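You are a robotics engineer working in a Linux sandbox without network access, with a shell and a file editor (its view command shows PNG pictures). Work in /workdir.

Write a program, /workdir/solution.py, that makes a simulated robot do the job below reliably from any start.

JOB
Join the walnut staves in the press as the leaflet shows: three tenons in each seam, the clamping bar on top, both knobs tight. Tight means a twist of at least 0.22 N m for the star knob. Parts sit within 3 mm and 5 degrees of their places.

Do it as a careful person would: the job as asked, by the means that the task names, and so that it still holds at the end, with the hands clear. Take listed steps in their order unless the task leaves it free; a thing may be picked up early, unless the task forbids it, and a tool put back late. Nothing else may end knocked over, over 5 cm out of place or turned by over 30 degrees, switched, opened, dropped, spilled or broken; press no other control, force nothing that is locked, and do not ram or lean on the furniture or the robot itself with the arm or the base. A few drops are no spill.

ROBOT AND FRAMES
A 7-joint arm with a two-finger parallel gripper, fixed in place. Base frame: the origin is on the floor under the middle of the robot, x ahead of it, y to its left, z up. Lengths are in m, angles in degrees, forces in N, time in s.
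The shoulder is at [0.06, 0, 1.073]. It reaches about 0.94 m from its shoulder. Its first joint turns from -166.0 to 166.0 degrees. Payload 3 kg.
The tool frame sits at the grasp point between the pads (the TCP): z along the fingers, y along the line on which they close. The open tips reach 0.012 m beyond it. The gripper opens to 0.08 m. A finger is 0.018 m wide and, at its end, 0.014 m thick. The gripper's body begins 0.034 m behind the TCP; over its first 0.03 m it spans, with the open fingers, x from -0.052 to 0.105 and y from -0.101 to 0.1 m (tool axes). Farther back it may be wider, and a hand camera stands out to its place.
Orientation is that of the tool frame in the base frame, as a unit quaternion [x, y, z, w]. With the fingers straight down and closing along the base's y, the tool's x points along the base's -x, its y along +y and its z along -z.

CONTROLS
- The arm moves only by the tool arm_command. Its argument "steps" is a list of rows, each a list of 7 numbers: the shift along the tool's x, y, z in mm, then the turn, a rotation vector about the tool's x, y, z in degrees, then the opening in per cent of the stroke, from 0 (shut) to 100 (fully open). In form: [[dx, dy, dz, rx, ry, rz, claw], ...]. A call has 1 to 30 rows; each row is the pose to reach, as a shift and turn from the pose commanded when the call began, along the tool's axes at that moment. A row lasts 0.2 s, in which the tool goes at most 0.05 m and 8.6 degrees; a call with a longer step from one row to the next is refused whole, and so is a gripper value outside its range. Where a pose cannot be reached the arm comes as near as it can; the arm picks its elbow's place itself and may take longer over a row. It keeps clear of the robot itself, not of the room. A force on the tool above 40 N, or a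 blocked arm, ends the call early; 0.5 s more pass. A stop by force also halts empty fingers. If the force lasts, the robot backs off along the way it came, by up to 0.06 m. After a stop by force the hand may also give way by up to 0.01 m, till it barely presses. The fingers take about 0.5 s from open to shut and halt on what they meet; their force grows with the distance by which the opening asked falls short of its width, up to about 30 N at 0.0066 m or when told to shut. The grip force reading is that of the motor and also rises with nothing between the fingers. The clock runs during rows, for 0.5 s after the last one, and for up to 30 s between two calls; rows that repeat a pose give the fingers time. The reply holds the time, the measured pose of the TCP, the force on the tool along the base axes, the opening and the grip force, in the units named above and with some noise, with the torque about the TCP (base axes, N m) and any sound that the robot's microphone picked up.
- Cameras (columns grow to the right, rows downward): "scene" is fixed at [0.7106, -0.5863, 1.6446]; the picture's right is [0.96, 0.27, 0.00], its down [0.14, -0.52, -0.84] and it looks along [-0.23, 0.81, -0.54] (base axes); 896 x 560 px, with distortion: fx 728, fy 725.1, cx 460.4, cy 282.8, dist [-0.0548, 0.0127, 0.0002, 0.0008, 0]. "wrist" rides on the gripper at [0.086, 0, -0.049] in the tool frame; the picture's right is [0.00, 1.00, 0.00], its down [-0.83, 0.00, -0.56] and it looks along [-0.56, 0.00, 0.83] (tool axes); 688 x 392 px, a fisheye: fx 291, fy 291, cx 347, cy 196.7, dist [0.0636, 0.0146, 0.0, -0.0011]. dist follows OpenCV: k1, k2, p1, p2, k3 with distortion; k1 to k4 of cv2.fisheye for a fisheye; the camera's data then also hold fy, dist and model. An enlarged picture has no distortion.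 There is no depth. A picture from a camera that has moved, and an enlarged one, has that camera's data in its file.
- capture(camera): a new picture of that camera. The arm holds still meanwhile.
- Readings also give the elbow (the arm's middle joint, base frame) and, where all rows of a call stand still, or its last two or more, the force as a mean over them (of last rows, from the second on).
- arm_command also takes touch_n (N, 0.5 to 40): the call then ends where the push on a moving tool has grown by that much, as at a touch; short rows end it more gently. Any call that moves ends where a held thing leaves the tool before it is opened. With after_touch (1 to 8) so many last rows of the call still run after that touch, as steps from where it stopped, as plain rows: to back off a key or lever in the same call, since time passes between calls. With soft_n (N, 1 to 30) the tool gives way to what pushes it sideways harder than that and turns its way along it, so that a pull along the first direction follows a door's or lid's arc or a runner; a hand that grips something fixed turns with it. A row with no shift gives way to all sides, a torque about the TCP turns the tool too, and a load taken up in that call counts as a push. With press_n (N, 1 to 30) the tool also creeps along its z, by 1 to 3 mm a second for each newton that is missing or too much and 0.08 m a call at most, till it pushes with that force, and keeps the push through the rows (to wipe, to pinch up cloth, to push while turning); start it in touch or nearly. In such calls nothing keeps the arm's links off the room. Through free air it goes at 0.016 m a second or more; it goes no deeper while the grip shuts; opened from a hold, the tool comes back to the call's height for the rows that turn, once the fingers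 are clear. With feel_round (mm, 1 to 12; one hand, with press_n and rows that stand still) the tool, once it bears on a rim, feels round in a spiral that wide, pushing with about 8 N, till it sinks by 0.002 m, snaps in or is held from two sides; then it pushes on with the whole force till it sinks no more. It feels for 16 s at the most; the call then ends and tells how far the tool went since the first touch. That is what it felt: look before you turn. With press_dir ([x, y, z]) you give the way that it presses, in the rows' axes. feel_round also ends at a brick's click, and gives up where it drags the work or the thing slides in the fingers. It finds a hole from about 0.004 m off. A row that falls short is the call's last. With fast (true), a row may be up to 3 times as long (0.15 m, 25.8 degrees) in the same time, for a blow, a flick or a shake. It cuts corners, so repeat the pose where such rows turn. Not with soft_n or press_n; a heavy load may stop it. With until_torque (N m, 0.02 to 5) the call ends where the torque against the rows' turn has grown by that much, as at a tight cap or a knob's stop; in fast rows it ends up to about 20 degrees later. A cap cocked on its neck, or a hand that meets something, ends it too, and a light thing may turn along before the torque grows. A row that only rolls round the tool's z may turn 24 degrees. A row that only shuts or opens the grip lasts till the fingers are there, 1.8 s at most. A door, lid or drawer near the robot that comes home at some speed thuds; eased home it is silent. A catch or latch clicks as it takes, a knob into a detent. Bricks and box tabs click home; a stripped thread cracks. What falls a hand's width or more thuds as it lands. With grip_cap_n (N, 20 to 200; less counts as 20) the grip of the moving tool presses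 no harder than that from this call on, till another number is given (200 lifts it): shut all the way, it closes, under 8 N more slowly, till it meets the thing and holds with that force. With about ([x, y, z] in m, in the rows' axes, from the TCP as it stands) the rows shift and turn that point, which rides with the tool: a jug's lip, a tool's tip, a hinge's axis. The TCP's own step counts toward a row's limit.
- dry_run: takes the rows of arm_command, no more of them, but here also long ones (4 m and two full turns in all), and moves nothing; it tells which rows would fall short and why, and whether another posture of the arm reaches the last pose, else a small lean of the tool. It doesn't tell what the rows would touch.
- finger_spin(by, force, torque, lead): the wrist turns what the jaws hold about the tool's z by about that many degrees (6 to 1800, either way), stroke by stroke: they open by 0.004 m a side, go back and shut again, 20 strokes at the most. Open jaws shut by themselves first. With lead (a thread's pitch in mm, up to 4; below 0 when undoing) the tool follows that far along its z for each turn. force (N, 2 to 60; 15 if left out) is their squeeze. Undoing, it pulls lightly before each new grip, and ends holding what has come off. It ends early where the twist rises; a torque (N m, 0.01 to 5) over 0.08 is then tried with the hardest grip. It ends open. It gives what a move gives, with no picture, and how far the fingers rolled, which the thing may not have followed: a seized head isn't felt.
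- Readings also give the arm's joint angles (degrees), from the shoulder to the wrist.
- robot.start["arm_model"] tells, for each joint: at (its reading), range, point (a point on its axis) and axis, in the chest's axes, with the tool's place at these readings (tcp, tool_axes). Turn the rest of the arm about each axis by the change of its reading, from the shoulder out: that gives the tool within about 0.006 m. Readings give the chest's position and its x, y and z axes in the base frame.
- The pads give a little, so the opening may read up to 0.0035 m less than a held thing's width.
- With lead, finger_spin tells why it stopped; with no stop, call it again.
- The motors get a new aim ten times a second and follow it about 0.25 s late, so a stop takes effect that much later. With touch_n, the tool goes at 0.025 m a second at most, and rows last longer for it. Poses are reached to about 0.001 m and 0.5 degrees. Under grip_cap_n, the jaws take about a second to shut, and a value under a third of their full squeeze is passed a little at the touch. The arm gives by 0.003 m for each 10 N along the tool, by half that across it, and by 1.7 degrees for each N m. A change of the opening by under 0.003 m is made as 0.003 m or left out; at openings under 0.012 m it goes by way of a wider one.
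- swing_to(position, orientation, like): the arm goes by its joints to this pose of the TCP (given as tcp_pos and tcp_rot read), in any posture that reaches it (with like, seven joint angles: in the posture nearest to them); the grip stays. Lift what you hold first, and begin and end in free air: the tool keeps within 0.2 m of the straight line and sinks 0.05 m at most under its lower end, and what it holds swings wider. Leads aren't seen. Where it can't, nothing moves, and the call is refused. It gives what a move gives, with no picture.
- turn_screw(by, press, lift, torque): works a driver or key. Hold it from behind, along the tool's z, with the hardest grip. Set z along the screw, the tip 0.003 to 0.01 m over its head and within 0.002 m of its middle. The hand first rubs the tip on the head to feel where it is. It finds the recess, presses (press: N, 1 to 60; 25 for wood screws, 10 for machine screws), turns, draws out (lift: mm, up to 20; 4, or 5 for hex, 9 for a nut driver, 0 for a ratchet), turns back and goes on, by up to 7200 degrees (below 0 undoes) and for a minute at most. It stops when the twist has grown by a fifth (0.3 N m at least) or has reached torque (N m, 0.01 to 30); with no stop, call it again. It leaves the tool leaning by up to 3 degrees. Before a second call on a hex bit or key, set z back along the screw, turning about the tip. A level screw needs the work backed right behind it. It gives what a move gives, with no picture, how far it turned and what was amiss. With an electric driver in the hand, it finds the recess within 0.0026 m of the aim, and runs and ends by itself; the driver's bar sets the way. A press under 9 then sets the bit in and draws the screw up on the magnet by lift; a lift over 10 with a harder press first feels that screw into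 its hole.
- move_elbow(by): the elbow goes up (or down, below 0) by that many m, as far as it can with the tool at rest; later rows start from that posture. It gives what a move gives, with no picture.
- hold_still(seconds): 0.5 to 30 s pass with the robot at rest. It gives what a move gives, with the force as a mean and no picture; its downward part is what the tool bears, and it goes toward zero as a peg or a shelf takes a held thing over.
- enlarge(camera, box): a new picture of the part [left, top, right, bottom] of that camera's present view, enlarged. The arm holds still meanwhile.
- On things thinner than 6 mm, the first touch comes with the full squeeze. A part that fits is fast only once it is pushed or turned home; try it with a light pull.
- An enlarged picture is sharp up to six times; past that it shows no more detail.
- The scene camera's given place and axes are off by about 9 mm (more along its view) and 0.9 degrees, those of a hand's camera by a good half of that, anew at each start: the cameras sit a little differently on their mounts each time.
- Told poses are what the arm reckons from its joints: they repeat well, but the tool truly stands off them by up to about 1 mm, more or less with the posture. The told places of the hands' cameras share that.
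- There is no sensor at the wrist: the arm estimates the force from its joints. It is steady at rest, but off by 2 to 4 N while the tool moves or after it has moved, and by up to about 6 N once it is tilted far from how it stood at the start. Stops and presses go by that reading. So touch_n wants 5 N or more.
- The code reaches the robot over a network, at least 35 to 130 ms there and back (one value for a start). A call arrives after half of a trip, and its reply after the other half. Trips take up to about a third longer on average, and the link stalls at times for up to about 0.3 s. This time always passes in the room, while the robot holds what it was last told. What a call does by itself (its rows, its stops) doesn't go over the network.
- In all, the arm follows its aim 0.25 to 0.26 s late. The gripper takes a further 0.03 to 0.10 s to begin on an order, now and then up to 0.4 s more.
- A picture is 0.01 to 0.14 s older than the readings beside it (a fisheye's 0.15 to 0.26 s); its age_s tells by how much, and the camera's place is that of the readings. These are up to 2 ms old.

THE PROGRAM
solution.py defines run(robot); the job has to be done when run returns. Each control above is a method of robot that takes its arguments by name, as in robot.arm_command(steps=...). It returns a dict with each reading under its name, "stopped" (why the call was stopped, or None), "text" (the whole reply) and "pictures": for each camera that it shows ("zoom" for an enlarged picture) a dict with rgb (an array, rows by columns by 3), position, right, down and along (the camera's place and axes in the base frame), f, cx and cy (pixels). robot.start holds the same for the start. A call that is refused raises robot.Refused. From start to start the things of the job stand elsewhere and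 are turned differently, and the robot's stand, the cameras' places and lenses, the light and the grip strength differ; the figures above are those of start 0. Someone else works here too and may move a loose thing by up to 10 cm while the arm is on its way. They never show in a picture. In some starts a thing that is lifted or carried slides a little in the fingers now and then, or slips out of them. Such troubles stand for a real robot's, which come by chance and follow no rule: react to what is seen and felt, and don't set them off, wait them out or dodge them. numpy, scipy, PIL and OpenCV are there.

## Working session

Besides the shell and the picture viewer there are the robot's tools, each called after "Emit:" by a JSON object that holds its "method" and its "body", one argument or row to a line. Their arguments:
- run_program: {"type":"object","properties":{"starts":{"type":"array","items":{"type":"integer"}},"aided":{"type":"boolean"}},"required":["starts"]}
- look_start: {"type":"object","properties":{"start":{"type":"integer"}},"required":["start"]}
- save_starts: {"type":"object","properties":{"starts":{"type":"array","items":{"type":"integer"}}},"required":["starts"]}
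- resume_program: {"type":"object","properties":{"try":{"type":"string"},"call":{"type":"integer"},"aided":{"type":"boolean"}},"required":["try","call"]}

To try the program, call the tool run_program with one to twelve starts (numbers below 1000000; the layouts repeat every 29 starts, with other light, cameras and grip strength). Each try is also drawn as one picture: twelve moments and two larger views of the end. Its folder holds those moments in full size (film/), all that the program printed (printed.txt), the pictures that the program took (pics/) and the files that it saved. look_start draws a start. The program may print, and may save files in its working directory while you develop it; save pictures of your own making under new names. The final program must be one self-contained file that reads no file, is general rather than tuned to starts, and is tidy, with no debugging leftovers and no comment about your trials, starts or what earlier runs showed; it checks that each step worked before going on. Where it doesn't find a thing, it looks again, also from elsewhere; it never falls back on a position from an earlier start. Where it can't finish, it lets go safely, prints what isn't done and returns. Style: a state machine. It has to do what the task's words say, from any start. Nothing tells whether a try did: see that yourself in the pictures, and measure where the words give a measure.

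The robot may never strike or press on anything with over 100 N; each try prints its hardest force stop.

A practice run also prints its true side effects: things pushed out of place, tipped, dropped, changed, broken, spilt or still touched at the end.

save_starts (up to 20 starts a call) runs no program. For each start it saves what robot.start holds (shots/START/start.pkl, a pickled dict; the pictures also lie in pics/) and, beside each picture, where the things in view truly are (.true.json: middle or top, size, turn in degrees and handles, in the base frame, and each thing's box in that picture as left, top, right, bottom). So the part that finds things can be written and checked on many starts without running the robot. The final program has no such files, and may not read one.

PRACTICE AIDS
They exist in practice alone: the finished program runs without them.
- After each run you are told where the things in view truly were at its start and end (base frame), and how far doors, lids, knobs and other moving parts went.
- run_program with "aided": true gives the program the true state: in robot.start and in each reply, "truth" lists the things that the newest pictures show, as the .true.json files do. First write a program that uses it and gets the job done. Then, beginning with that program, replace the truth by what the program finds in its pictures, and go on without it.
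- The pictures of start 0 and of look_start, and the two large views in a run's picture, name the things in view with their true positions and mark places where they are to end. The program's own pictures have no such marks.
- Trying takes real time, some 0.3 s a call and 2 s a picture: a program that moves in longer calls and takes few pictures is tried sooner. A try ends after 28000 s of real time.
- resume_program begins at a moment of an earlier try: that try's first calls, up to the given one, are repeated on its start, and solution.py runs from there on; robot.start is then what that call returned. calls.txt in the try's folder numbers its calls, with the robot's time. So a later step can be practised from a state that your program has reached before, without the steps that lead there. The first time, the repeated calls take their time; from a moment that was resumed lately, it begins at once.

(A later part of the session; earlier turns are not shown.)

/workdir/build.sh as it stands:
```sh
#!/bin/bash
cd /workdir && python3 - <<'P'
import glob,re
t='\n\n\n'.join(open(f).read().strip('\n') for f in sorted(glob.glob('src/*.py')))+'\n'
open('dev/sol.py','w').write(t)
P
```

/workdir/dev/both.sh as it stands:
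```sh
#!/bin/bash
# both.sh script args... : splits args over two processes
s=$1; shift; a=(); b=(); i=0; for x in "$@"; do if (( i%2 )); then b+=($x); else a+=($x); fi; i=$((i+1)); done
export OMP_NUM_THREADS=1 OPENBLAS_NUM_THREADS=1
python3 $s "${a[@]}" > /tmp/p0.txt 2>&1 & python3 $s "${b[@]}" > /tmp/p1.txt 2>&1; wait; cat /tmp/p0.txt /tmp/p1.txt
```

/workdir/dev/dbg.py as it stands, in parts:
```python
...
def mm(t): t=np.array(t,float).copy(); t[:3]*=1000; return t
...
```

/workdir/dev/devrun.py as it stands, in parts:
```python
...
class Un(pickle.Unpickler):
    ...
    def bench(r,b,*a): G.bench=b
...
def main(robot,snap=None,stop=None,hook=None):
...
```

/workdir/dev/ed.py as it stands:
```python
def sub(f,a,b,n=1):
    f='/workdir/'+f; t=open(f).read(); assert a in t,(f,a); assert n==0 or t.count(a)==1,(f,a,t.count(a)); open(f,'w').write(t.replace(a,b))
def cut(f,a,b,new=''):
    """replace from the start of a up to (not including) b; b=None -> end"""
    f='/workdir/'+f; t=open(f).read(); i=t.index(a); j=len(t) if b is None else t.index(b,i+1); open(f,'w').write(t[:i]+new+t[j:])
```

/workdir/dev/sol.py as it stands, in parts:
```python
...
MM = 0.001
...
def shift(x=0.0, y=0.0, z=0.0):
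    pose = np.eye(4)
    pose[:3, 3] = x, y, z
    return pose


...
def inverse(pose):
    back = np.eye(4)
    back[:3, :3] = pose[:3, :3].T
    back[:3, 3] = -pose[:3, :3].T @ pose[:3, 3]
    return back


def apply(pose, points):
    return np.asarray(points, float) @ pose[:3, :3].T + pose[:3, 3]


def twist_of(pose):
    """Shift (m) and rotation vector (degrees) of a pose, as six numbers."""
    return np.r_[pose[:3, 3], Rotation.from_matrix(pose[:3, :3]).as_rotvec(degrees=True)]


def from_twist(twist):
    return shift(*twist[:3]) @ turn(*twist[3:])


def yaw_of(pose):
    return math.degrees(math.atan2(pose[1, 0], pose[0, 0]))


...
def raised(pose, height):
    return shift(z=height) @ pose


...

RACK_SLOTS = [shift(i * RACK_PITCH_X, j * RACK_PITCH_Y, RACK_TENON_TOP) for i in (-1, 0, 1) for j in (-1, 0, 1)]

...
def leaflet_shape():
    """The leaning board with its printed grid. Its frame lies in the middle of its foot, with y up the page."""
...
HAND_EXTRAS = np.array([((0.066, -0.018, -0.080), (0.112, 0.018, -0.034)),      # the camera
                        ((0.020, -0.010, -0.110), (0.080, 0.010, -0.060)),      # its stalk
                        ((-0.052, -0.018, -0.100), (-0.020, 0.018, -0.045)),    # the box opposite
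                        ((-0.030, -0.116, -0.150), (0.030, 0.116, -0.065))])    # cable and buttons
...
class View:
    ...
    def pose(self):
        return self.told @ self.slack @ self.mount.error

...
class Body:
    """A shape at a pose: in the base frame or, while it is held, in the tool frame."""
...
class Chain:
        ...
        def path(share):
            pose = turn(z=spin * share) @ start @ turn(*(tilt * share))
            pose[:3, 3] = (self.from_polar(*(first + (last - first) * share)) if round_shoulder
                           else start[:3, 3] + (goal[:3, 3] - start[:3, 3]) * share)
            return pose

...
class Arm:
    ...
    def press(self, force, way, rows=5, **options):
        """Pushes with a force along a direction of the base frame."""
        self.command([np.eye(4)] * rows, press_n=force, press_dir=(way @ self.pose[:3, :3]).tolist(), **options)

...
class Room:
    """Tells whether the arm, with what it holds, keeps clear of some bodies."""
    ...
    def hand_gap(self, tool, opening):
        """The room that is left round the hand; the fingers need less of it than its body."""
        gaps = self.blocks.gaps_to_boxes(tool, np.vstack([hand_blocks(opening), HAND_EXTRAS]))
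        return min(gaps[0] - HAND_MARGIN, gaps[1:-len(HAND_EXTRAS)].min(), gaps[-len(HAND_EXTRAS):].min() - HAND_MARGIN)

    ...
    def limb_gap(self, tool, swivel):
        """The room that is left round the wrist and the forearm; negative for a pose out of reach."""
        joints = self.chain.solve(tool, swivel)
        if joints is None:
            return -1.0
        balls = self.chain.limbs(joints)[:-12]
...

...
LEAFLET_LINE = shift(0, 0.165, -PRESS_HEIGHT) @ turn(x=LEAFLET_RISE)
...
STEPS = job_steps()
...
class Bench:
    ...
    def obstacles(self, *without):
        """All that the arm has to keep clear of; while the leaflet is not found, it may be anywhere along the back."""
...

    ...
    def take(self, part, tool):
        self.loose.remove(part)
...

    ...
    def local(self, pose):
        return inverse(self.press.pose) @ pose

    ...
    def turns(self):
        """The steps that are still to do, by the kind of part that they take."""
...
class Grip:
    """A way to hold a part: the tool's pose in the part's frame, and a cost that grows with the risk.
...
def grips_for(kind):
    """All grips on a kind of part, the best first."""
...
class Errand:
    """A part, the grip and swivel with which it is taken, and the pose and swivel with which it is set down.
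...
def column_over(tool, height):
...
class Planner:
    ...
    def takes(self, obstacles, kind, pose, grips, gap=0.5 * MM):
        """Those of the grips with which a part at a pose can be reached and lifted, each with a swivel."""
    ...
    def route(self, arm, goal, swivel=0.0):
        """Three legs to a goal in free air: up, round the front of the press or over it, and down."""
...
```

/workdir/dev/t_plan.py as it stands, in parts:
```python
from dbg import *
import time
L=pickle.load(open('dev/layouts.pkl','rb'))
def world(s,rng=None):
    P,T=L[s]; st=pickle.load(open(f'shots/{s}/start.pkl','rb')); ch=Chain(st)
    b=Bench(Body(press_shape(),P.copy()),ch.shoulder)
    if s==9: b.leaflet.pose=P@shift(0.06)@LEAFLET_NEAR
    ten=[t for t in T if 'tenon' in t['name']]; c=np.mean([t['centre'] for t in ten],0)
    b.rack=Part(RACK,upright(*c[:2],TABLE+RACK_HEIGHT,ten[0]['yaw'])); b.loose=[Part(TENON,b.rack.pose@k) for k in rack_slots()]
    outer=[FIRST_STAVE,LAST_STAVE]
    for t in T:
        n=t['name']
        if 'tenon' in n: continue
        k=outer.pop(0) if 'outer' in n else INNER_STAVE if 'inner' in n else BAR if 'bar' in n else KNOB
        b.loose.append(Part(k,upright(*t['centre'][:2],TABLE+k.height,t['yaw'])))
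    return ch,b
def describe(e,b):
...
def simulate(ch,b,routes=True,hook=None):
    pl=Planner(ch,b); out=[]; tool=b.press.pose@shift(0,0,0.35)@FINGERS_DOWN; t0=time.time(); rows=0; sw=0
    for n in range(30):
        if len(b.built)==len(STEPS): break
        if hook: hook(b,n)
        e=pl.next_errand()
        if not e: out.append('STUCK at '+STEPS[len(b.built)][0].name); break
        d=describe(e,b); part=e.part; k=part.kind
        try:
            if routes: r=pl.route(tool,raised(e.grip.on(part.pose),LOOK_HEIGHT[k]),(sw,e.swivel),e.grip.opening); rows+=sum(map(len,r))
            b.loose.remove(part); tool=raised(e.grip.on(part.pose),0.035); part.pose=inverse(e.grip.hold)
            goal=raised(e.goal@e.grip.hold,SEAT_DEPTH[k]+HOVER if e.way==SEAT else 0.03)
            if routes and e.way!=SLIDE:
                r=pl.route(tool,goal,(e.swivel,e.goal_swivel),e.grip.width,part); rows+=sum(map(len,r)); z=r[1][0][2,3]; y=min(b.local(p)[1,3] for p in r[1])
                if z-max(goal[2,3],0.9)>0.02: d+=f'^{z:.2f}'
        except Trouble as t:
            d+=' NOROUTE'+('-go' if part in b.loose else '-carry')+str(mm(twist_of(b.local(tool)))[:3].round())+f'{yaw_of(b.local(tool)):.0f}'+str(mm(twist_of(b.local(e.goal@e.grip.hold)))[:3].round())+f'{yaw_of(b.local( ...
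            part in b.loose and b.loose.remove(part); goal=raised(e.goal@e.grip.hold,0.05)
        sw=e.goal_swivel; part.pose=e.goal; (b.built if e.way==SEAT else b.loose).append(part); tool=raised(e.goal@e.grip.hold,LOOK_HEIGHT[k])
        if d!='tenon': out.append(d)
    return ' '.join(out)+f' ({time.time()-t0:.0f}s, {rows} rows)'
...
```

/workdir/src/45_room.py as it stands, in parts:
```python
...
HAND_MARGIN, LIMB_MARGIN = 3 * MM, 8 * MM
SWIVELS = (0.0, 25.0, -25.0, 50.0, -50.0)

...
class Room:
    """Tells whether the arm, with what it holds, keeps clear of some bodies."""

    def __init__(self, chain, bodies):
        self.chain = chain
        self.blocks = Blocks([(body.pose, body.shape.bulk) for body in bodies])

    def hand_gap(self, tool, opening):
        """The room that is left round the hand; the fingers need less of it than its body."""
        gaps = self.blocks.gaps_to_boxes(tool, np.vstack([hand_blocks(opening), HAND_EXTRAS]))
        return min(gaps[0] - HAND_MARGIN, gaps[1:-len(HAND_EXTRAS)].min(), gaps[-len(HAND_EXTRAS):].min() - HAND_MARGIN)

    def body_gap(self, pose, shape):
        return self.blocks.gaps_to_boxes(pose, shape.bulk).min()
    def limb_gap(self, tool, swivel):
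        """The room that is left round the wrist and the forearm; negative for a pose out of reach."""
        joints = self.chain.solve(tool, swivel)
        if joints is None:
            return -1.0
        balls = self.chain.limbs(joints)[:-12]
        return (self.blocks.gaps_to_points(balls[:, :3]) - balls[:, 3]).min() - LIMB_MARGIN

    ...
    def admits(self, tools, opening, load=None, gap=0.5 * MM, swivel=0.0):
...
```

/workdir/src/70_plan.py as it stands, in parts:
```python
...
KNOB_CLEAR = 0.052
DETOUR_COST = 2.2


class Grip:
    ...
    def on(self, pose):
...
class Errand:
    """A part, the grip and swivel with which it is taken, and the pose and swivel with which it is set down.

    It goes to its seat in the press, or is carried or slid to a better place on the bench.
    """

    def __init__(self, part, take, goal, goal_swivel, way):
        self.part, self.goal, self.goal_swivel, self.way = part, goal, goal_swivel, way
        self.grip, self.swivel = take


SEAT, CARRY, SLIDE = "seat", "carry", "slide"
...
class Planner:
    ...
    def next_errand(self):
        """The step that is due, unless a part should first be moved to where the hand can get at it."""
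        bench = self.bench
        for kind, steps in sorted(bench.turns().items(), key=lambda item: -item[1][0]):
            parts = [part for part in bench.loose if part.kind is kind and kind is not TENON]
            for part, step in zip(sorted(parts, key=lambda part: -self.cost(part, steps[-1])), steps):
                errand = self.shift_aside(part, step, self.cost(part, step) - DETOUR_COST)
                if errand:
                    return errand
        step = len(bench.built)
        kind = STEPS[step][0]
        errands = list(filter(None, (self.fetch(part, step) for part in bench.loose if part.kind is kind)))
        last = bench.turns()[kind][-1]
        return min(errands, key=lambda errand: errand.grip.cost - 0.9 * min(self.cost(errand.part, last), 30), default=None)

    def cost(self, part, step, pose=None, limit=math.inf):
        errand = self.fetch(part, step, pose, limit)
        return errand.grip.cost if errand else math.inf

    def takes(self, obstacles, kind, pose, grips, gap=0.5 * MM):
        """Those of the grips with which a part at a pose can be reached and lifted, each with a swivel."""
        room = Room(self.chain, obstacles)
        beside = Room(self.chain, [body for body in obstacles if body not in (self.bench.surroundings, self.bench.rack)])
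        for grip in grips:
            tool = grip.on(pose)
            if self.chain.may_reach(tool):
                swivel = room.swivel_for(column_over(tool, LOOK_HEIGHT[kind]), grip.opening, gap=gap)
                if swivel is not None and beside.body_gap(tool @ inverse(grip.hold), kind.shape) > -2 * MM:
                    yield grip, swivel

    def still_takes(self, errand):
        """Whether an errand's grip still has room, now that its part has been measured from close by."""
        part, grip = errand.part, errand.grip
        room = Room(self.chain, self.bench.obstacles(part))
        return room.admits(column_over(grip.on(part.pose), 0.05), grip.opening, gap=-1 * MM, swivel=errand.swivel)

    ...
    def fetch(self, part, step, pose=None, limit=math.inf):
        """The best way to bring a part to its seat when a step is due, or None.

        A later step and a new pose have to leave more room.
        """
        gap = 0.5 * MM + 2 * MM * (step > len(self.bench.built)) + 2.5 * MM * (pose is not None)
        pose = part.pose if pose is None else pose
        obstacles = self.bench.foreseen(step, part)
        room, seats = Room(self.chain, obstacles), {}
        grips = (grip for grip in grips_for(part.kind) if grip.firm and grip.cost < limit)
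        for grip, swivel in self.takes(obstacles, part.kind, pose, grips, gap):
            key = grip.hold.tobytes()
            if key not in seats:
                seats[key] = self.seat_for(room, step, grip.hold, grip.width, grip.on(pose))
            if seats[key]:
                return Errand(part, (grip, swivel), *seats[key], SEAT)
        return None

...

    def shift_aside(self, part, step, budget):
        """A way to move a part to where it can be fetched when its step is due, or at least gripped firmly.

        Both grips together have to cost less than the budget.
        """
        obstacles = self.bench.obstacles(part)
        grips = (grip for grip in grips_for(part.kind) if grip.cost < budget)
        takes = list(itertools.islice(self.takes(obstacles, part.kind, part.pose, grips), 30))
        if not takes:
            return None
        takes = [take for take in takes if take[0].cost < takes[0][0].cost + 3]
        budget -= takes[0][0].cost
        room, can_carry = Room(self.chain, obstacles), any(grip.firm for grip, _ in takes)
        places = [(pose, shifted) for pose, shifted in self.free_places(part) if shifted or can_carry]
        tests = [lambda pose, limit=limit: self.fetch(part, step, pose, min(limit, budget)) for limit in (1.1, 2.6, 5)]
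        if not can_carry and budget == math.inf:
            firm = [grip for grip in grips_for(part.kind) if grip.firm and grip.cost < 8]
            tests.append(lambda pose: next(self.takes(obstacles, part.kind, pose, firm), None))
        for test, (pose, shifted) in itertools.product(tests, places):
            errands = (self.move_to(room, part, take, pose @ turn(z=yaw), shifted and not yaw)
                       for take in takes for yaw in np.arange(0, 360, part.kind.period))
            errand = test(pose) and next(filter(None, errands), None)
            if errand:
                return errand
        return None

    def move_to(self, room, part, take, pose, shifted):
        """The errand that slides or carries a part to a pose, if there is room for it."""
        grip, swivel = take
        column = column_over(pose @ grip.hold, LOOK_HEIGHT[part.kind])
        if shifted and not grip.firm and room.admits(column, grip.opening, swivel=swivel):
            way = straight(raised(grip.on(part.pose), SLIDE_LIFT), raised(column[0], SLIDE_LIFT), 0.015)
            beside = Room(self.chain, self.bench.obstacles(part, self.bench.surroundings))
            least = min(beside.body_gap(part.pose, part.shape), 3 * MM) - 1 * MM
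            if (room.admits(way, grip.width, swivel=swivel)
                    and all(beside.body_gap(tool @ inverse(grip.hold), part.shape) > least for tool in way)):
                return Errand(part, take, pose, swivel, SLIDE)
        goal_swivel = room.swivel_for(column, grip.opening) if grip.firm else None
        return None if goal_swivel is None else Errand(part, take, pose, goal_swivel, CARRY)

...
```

```bash
cd /workdir; cat > /tmp/e.py <<'P'
from ed import *
f='dev/t_plan.py'
sub(f,"    if s==9: b.leaflet.pose=P@shift(0.06)@LEAFLET_NEAR\n","    b.leaflet=Body(leaflet_shape(),P@shift(0.06 if s==9 else -0.34,-0.005)@LEAFLET_LINE)\n")
sub(f,'rack_slots()','RACK_SLOTS')
sub(f,"r=pl.route(tool,raised(e.grip.on(part.pose),LOOK_HEIGHT[k]),(sw,e.swivel),e.grip.opening); rows+=sum(map(len,r))","r=pl.route(NS(pose=tool,swivel=sw,opening=e.grip.opening,width=0),raised(e.grip.on(part.pose),LOOK_HEIGHT[k]),e.swivel); rows+=sum(map(len,r[:3]))")
sub(f,"r=pl.route(tool,goal,(e.swivel,e.goal_swivel),e.grip.width,part); rows+=sum(map(len,r));","b.held=part; r=pl.route(NS(pose=tool,swivel=e.swivel,opening=0,width=e.grip.width),goal,e.goal_swivel); rows+=sum(map(len,r[:3]));")
sub(f,"        sw=e.goal_swivel;","        b.held=None; sw=e.goal_swivel;")
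sub(f,"import time\n","import time\nfrom types import SimpleNamespace as NS\n")
P
PYTHONPATH=dev python3 /tmp/e.py; time dev/both.sh dev/t_plan.py $(seq 0 28) | sort -n | cut -c1-330
```

```text
0 [baro18 carry 0.02,-0.10>0.48,-0.02,-90] firsto-18 tenons25 inner innero-36p12 tenonl3s50 tenonl-3 tenonl9 last o-36 baro18 knob knob (17s, 1145 rows)
1 [baro18 carry -0.02,-0.10>0.24,-0.14,180]^1.07 first tenons25 inner innero72s-25^1.05 last  bar knob knob (18s, 1126 rows)
2 [bar carry 0.02,-0.11>0.04,-0.15,-3] first tenon^0.99 inner innero36s50^1.10 last  bar knob knob (9s, 1057 rows)
3 [baro18 carry -0.02,-0.12>0.28,-0.20,180]^1.07 first innero-36 innero-54 last  bar knob STUCK at knob (61s, 1009 rows)
4 [baro18p-8 carry -0.01,-0.10>0.36,-0.17,180]^1.07 firsto-18 innero-36 innero-36^1.10 last  bar^1.07 knob knob (10s, 1093 rows)
5 [bar carry -0.02,-0.09>0.08,0.16,0]^1.07 first tenons25 tenons50 inner tenons25 tenons25 inner tenonp-8d1s50 last  bars-25 knob knob (12s, 1017 rows)
6 [bar carry -0.02,-0.10>0.12,0.19,0]^1.07 first tenon^0.94 inner tenon^0.94 innero54 last  bars-25 knob knob (10s, 959 rows)
7 [knobp12ks25 carry -0.14,0.09>-0.40,0.04,-60]^1.03 [knob carry 0.03,0.11>0.08,-0.11,60] first inner inner last  bar knob knob (26s, 1111 rows)
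8 [knobp-8S50 carry 0.02,0.19>0.36,0.10,60] [bar carry -0.03,-0.12>-0.03,-0.14,1] first inner inner last  bar knob knobs25 (16s, 1060 rows)
9 [bar carry -0.03,-0.11>0.52,-0.02,-90] firstl13d2s50 inner innero54p22 last  bar knob knob (7s, 1006 rows)
10 [bar carry -0.02,-0.10>0.00,-0.14,-2] firsto-18 tenons25 inner innero-36^1.10 last  bar knob knob (9s, 1014 rows)
11 [knobp22d-1 carry -0.08,0.13>-0.08,-0.17,0]^0.99 [bar carry 0.00,-0.10>0.36,-0.20,0] first tenons25 innero-18 innero-54l13 tenonl3s50 last  bar knob knob (11s, 1070 rows)
12 [knobp-8d-1s50 carry -0.17,0.09>-0.24,-0.08,0]^1.08 [baro18S50 carry 0.03,-0.10>0.32,0.10,180]^1.07 first inner inner last  bars25^1.07 knob knob (17s, 1073 rows)
13 [bar carry 0.01,-0.12>-0.00,-0.14,0] first inner innero-36 last  bar knob knob (6s, 941 rows)
14 [knob carry 0.03,0.15>0.11,0.20,-94] [bar carry 0.02,-0.10>-0.01,-0.15,-3] first tenon^0.99 tenon^0.99 inner tenon^0.99 tenon^0.99 inner^0.99 last  bar knobs-25 knob (19s, 1048 rows)
15 [knobS-25 carry -0.04,0.17>0.24,0.19,0] [knobs-25 carry 0.11,0.11>0.16,0.20,165] first tenon^0.99 inner tenon^0.99 tenon^0.99 inner^0.99 last  barl7d2 knobs-25 knobs-25 (42s, 1075 rows)
16 [bar carry -0.02,-0.11>-0.04,-0.14,-0] first tenons25 tenons50 tenons50 inner^1.10 innero-36 last  bar knob knob (9s, 1028 rows)
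17 [bar carry -0.04,-0.12>-0.04,-0.14,-1] first inner inner last  bar knob knob (5s, 985 rows)
18 [bar carry -0.01,-0.10>0.08,0.16,0]^1.07 first inner innero-36^1.10 last  bars-25 knob knob (9s, 972 rows)
19 [baro-36p-8l-13d-4 carry 0.00,0.07>0.12,0.19,0] firsto-18 tenons25 tenons25 innero-18^1.10 inner last  bars-25 knob knob (12s, 1046 rows)
20 [bar carry -0.00,-0.09>-0.00,-0.14,0] firsto-36 inner innero-18 last  bar knob knob (7s, 1065 rows)
21 [bar carry 0.01,-0.10>0.08,0.19,0]^1.07 first tenons50 tenons25 tenons50 innero-18 tenons25 inner last  bars-25 knob knob (9s, 1079 rows)
22 [bar carry -0.02,-0.11>0.24,-0.08,-0] first innero18d8 innero36 tenonl3 last  bar knob knob (14s, 1034 rows)
23 [knobp-8d-1s50 carry -0.08,0.12>-0.24,-0.08,180]^1.03 [bar carry 0.01,-0.11>-0.01,-0.15,-178] firstd8 innerl-13s50^0.94 innero18l-13 tenonp-8d1 last  bar knob knob (13s, 1164 rows)
24 [bar carry 0.01,-0.12>0.01,-0.14,2] first innero36^1.10 innero36p12s50^1.05 last  bar knob knobs25 (15s, 1006 rows)
25 [bar carry 0.01,-0.10>0.52,-0.02,-90] first innero18s-50^1.10 innerl-7 last  bar knob knob (8s, 999 rows)
26 [bar carry 0.06,-0.12>0.06,-0.14,3] [innero-54s-50 carry 0.19,0.10>0.17,0.13,-1] firsto-18 inners-50^0.99 inner last  bar knob knob (9s, 1003 rows)
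27 [barS25 carry 0.05,-0.09>0.32,0.13,0]^1.07 firsto-18 innero18d8s25 innerl20 last  bars25^1.07 knob knob (15s, 931 rows)
28 [knobp12k carry -0.05,0.14>-0.04,-0.17,0] [bar carry 0.03,-0.11>0.48,-0.02,-90] first innerl-7 innero-36p22l35d8s50 last  bar knob knob (46s, 1025 rows)
real	4m5.613s
user	7m40.227s
sys	0m0.273s
```

```bash
cd /workdir; cat > /tmp/t.py <<'P'
import sys; sys.path.insert(0,'dev')
from t_plan import *
ch,b=world(3); b.leaflet.pose=b.press.pose@from_twist([-.3597,.1569,-.0144,61.3,-.1,-1])
pl=Planner(ch,b); k=[p for p in b.loose if p.kind is KNOB and b.local(p.pose)[1,3]>0][0]
print(mm(twist_of(b.local(k.pose))), apply(inverse(b.press.pose),ch.shoulder),len(grips_for(KNOB)))
for gap in (2.5,0.5,-1):
    t=time.time(); T=list(itertools.islice(pl.takes(b.obstacles(k),KNOB,k.pose,grips_for(KNOB),gap*MM),6))
    print(gap,[(describe(Errand(k,t,k.pose,0,SEAT),b),round(t[0].cost,1),round(yaw_of(b.local(t[0].on(k.pose))))) for t in T],round(time.time()-t))
room=Room(ch,b.obstacles(k)); n=0
for g in grips_for(KNOB):
    col=column_over(g.on(k.pose),0.055); hg=min(room.hand_gap(t,g.opening) for t in col)
    if hg>0.002:
        print(describe(Errand(k,(g,0),k.pose,0,SEAT),b),round(yaw_of(b.local(col[0]))),round(hg*1000,1),[round(min(room.limb_gap(t,s) for t in col)*1000) for s in (0,25,-25,50,-50,70,-70)]); n+=1
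        if n>25: break
P
python3 /tmp/t.py; python3 -c "
import sys; sys.path.insert(0,'dev'); from mont import mont
import cv2; im=cv2.imread('runs/017_start3/film.png'); print(im.shape)"; ls runs/017_start3/film | tail -4
```

```text
[-175.407   92.19     5.       0.       0.     129.   ] [ 0.153 -0.62   0.315] 5280
2.5 [] 1
0.5 [] 1
-1 [] 1
knob -111 6.0 [-62, -57, -61, -49, -63, -47, -60]
knobd-1 -111 6.0 [-62, -57, -61, -49, -63, -47, -60]
knob -111 6.0 [-62, -57, -61, -49, -63, -47, -60]
knobp-8 -111 3.8 [-43, -38, -54, -31, -60, -30, -58]
knobk 54 4.6 [-62, -57, -61, -49, -63, -47, -60]
knobp12 -111 5.2 [-1000, -1000, -1000, -1000, -1000, -1000, -1000]
knobd-1 -111 6.0 [-62, -57, -61, -49, -63, -47, -60]
knobp-8d-1 -111 4.1 [-43, -38, -54, -32, -60, -30, -58]
knobd-1k 54 6.8 [-62, -57, -61, -49, -63, -47, -60]
knobp-8 -111 3.8 [-43, -38, -54, -31, -60, -30, -58]
knobk 54 4.6 [-62, -57, -61, -49, -63, -47, -60]
knobl7d-1 -111 2.1 [-1000, -1000, -1000, -1000, -1000, -1000, -1000]
knobl-7d-1 -51 6.9 [-1000, -1000, -1000, -1000, -1000, -1000, -1000]
knobl-7 -51 2.2 [-1000, -1000, -1000, -1000, -1000, -1000, -1000]
knobp12d-1 -111 8.2 [-1000, -1000, -1000, -1000, -1000, -1000, -1000]
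knobp12 -111 5.2 [-1000, -1000, -1000, -1000, -1000, -1000, -1000]
knobp12k 54 4.6 [-50, -43, -57, -37, -50, -36, -45]
knobp-8d-1 -111 4.1 [-43, -38, -54, -32, -60, -30, -58]
knobd-1k 54 6.8 [-62, -57, -61, -49, -63, -47, -60]
knobl7d-1 -111 2.1 [-1000, -1000, -1000, -1000, -1000, -1000, -1000]
knobl-7d-1 -51 7.2 [-1000, -1000, -1000, -1000, -1000, -1000, -1000]
knobl-7d-1k -66 6.8 [-63, -59, -58, -48, -56, -45, -54]
knobl7d-1k 54 4.0 [-44, -34, -52, -25, -56, -20, -57]
knobl-13d-1 -51 2.5 [-1000, -1000, -1000, -1000, -1000, -1000, -1000]
knobp12d-1 -111 8.2 [-1000, -1000, -1000, -1000, -1000, -1000, -1000]
knobl-7k -66 2.2 [-63, -59, -58, -48, -56, -45, -1000]
(1000, 1280, 3)
08_483s.png
09_599s.png
10_826s.png
11_925s.png
```

```bash
cd /workdir; cat > /tmp/t.py <<'P'
import sys; sys.path.insert(0,'dev')
from t_plan import *
ch,b=world(3); b.leaflet.pose=b.press.pose@from_twist([-.3597,.1569,-.0144,61.3,-.1,-1])
pl=Planner(ch,b); k=[p for p in b.loose if p.kind is KNOB and b.local(p.pose)[1,3]>0][0]
room=Room(ch,b.obstacles(k)); R=[]
for yaw,p,l,d in itertools.product(range(0,360,15),(-12,-8,0,12,22,32,42),(0,7,-7,13,-13,20,-20,27,-27),(0.004,-0.001,-0.005)):
    g=Grip(KNOB,0,d,yaw,p,l,0.003); col=column_over(g.on(k.pose),0.055)
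    hg=min(room.hand_gap(t,g.opening) for t in col[::3])
    if hg>-0.004:
        lg=[min(room.limb_gap(t,s) for t in col[::3]) for s in (0,25,-25,50,-50,70,-70)]
        R.append((min(hg,max(lg)),round(yaw_of(b.local(col[0]))),p,l,d,round(hg*1000,1),np.round(np.array(lg)*1000)))
for r in sorted(R,key=lambda r:-r[0])[:14]: print(r)
for o in b.obstacles(k): 
    if not (isinstance(o,Part) and o.kind is TENON): print(getattr(o,'kind',None) and o.kind.name, np.round(mm(twist_of(b.local(o.pose)))))
print(b.leaflet.shape.bulk)
P
python3 /tmp/t.py
```

```text
(np.float64(0.0001700848116264436), -81, -12, -20, -0.005, np.float64(0.2), array([-42., -16., -56.,  13., -58.,  24., -58.]))
(np.float64(0.0001700848116264102), -81, -8, -20, -0.005, np.float64(0.2), array([-52., -28., -63.,  -0., -60.,  12., -59.]))
(np.float64(-0.0017066430136806867), -66, -12, -7, -0.005, np.float64(-1.7), array([-32., -16., -42.,  -1., -47.,   5., -48.]))
(np.float64(-0.0019266792646633127), 129, 12, 7, -0.005, np.float64(1.7), array([-1000.,   -26., -1000.,    -9., -1000.,    -2., -1000.]))
(np.float64(-0.002036772927475776), 129, 12, 7, -0.001, np.float64(1.7), array([-1000.,   -26., -1000.,    -9., -1000.,    -2., -1000.]))
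(np.float64(-0.0021802574739674466), 129, 12, 7, 0.004, np.float64(0.5), array([-1000.,   -26., -1000.,    -9., -1000.,    -2., -1000.]))
(np.float64(-0.002271773130190946), -66, -8, -20, -0.005, np.float64(-1.3), array([-63., -43., -52., -16., -47.,  -2., -47.]))
(np.float64(-0.003199729576019219), 99, 22, 13, -0.001, np.float64(-3.2), array([   -6.,    -3., -1000.,    -3., -1000.,    -3., -1000.]))
(np.float64(-0.0032044486304073083), 99, 22, 13, -0.005, np.float64(-3.2), array([   -6.,    -3., -1000.,    -3., -1000.,    -3., -1000.]))
(np.float64(-0.0032413763947200486), 54, 0, 13, -0.005, np.float64(-3.2), array([-33., -17., -43.,  -4., -47.,   2., -48.]))
(np.float64(-0.00324137639472013), -126, 0, -13, -0.005, np.float64(-3.2), array([-33., -17., -43.,  -4., -47.,   2., -48.]))
(np.float64(-0.0032416797430675974), 84, 12, 20, -0.005, np.float64(-3.2), array([-22.,   5., -36.,  13., -41.,  13., -40.]))
(np.float64(-0.003285160429491712), -81, -8, -20, -0.001, np.float64(-3.3), array([-52., -28., -63.,  -0., -60.,  12., -59.]))
(np.float64(-0.0032913664299656894), -81, 0, -27, -0.005, np.float64(-3.3), array([-42., -33., -35., -10., -40.,   4., -41.]))
None [0. 0. 0. 0. 0. 0.]
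None [ 153. -620.  315.    0.    0.   45.]
None [0. 0. 0. 0. 0. 0.]
None [-360.  157.  -14.   61.   -0.   -1.]
rack [415. -40.   6.   0.   0.  -4.]
first outer stave [-255.  -78.   38.    0.    0.   89.]
inner stave [-452.  -63.   38.    0.    0.   91.]
inner stave [287.   5.  38.   0.   0.  98.]
last outer stave [-348.  -72.   38.    0.    0.   88.]
bar [ -19. -123.    4.    0.    0.    1.]
knob [  17. -189.    5.    0.    0.   65.]
[[[-0.213  0.    -0.12 ]
  [ 0.213  0.299  0.003]]]
```

View /workdir/runs/017_start3/film.png

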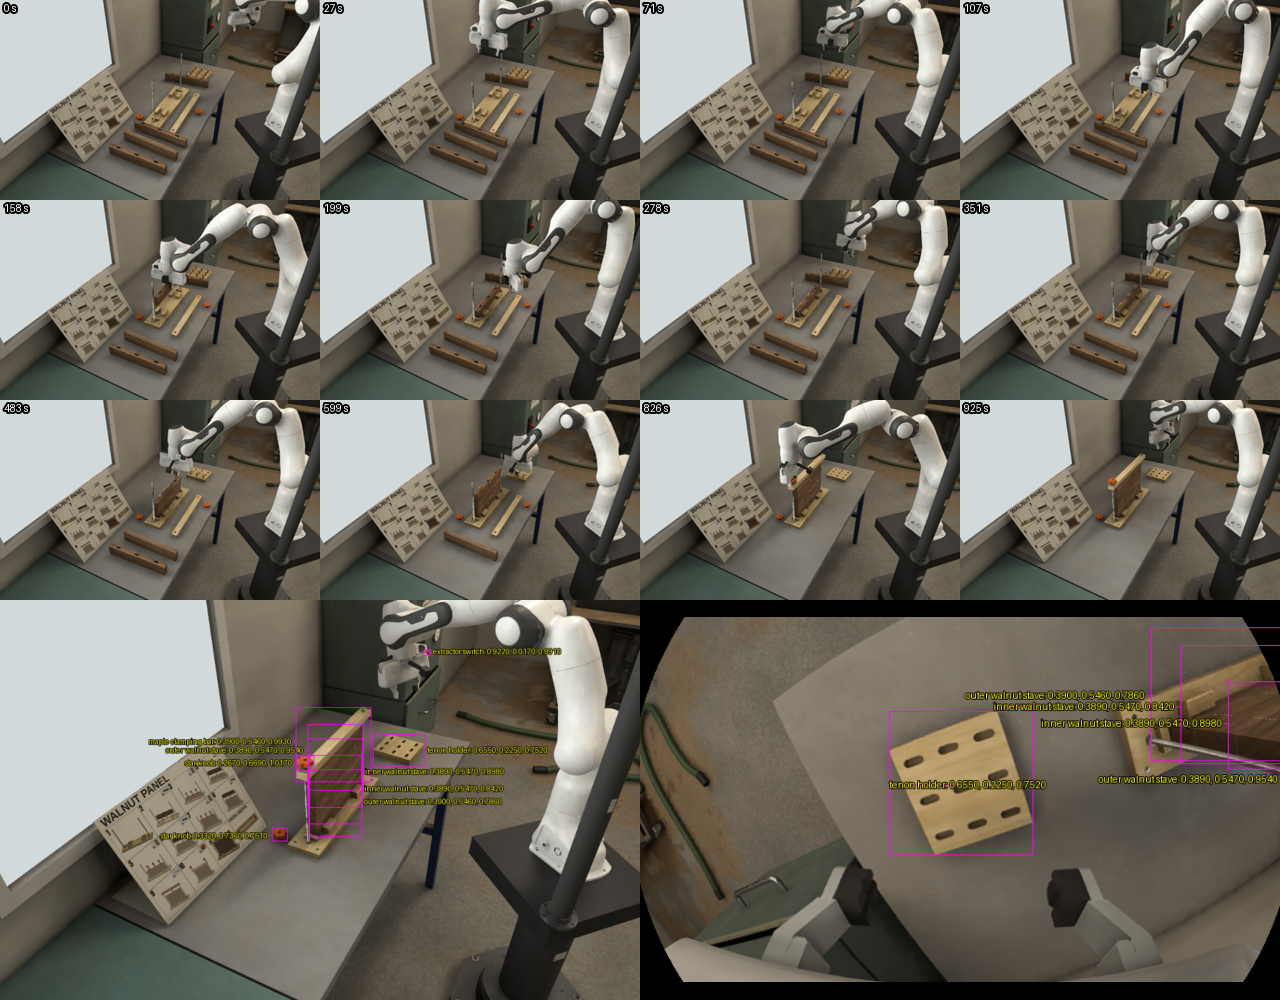

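```bash
cd /workdir; cat > /tmp/e.py <<'P'
from ed import *
f='src/45_room.py'
sub(f,'SWIVELS = (0.0, 25.0, -25.0, 50.0, -50.0)','SWIVELS = (0.0, 25.0, -25.0, 50.0, -50.0, 70.0, -70.0)')
sub(f,'''    """Tells whether the arm, with what it holds, keeps clear of some bodies."""

    def __init__(self, chain, bodies):
        self.chain = chain
''','''    """Tells whether the arm, with what it holds, keeps clear of some bodies, by a share of the usual margins."""

    def __init__(self, chain, bodies, margins=1.0):
        self.chain, self.hand_margin, self.limb_margin = chain, margins * HAND_MARGIN, margins * LIMB_MARGIN
''')
sub(f,'''        return min(gaps[0] - HAND_MARGIN, gaps[1:-len(HAND_EXTRAS)].min(), gaps[-len(HAND_EXTRAS):].min() - HAND_MARGIN)''',
'''        return min(gaps[1:-len(HAND_EXTRAS)].min(), min(gaps[0], *gaps[-len(HAND_EXTRAS):]) - self.hand_margin)''')
sub(f,'.min() - LIMB_MARGIN','.min() - self.limb_margin')
f='src/70_plan.py'
sub(f,'DETOUR_COST = 2.2','DETOUR_COST = 2.2\nLAST_RESORT = 0.3')
sub(f,'''    """A part, the grip and swivel with which it is taken, and''','''    """A part, the grip, swivel and margins with which it is taken, and''')
sub(f,'self.grip, self.swivel = take','self.grip, self.swivel, self.margins = take')
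cut(f,'                errand = self.shift_aside(part, step, self.cost','    def cost(','''                budget = self.cost(part, step) - DETOUR_COST
                for margins in (1.0, LAST_RESORT) if budget == math.inf else (1.0,):
                    errand = self.shift_aside(part, step, budget, margins)
                    if errand:
                        return errand
        step = len(bench.built)
        kind = STEPS[step][0]
        last = bench.turns()[kind][-1]
        for margins in (1.0, LAST_RESORT):
            errands = list(filter(None, (self.fetch(part, step, margins=margins) for part in bench.loose if part.kind is kind)))
            if errands:
                return min(errands, key=lambda errand: errand.grip.cost - 0.9 * min(self.cost(errand.part, last), 30))
        return None

''')
sub(f,'''    def takes(self, obstacles, kind, pose, grips, gap=0.5 * MM):
        """Those of the grips with which a part at a pose can be reached and lifted, each with a swivel."""
        room = Room(self.chain, obstacles)
''','''    def takes(self, obstacles, kind, pose, grips, gap=0.5 * MM, margins=1.0):
        """Those of the grips with which a part at a pose can be reached and lifted, each with a swivel and the margins."""
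        room = Room(self.chain, obstacles, margins)
''')
sub(f,'yield grip, swivel','yield grip, swivel, margins')
sub(f,'''        room = Room(self.chain, self.bench.obstacles(part))
        return room.admits(column_over(grip.on(part.pose), 0.05)''','''        room = Room(self.chain, self.bench.obstacles(part), errand.margins)
        return room.admits(column_over(grip.on(part.pose), 0.05)''')
sub(f,'pose=None, limit=math.inf):\n        """The best','pose=None, limit=math.inf, margins=1.0):\n        """The best')
sub(f,'''        for grip, swivel in self.takes(obstacles, part.kind, pose, grips, gap):
            key = grip.hold.tobytes()''','''        for take in self.takes(obstacles, part.kind, pose, grips, gap, margins):
            grip = take[0]
            key = grip.hold.tobytes()''')
sub(f,'Errand(part, (grip, swivel), *seats[key], SEAT)','Errand(part, take, *seats[key], SEAT)')
sub(f,'def shift_aside(self, part, step, budget):','def shift_aside(self, part, step, budget, margins):')
sub(f,'self.takes(obstacles, part.kind, part.pose, grips), 30)','self.takes(obstacles, part.kind, part.pose, grips, margins=margins), 30)')
sub(f,'any(grip.firm for grip, _ in takes)','any(take[0].firm for take in takes)')
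sub(f,'        grip, swivel = take\n','        grip, swivel, _ = take\n')
sub('dev/t_plan.py',"P@shift(0.06 if s==9 else -0.34,-0.005)@LEAFLET_LINE","P@shift(0.06 if s==9 else -0.36,-0.009)@LEAFLET_LINE")
P
PYTHONPATH=dev python3 /tmp/e.py; ./build.sh; time dev/both.sh dev/t_plan.py 3 12 7 23 | sort -n | cut -c1-330
```

```text
3 [knobp12l7s70 carry -0.18,0.09>-0.12,-0.17,-60]^1.08 [baro18 carry -0.02,-0.12>0.28,-0.20,180]^1.07 first innero-36 innero-54 last  bar knob knob (17s, 1148 rows)
7 [knobp12d-1ks25 carry -0.14,0.09>-0.40,0.04,-60]^1.03 [knob carry 0.03,0.11>0.08,-0.11,60] first inner inner last  bar knob knob (29s, 1111 rows)
12 [knobp-8d-1s50 carry -0.17,0.09>-0.24,-0.08,0]^1.08 [baro18S50 carry 0.03,-0.10>0.28,0.10,0]^1.07 first inner inner last  bars70^1.07 knob knob (21s, 1085 rows)
23 [knobp-8d-1s50 carry -0.08,0.12>-0.24,-0.08,180]^1.03 [bar carry 0.01,-0.11>-0.01,-0.15,-178] firstd8 innero-18s70^0.99 innero18l-13 tenonp-8d1 last  bar knob knob (10s, 1173 rows)
real	0m47.042s
user	1m17.457s
sys	0m0.117s
```

```bash
cd /workdir; cat > solution.py <<'P'
import sys; sys.path.insert(0,'/workdir/dev')
def run(robot):
    import devrun; devrun.main(robot,stop=lambda job,name: job.troubles>=4 or (job.bench and len(job.bench.built)>=14 and name=='check_seat'))
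P
cp solution.py dev/stub_bar.py
```

```text
(no output)
```

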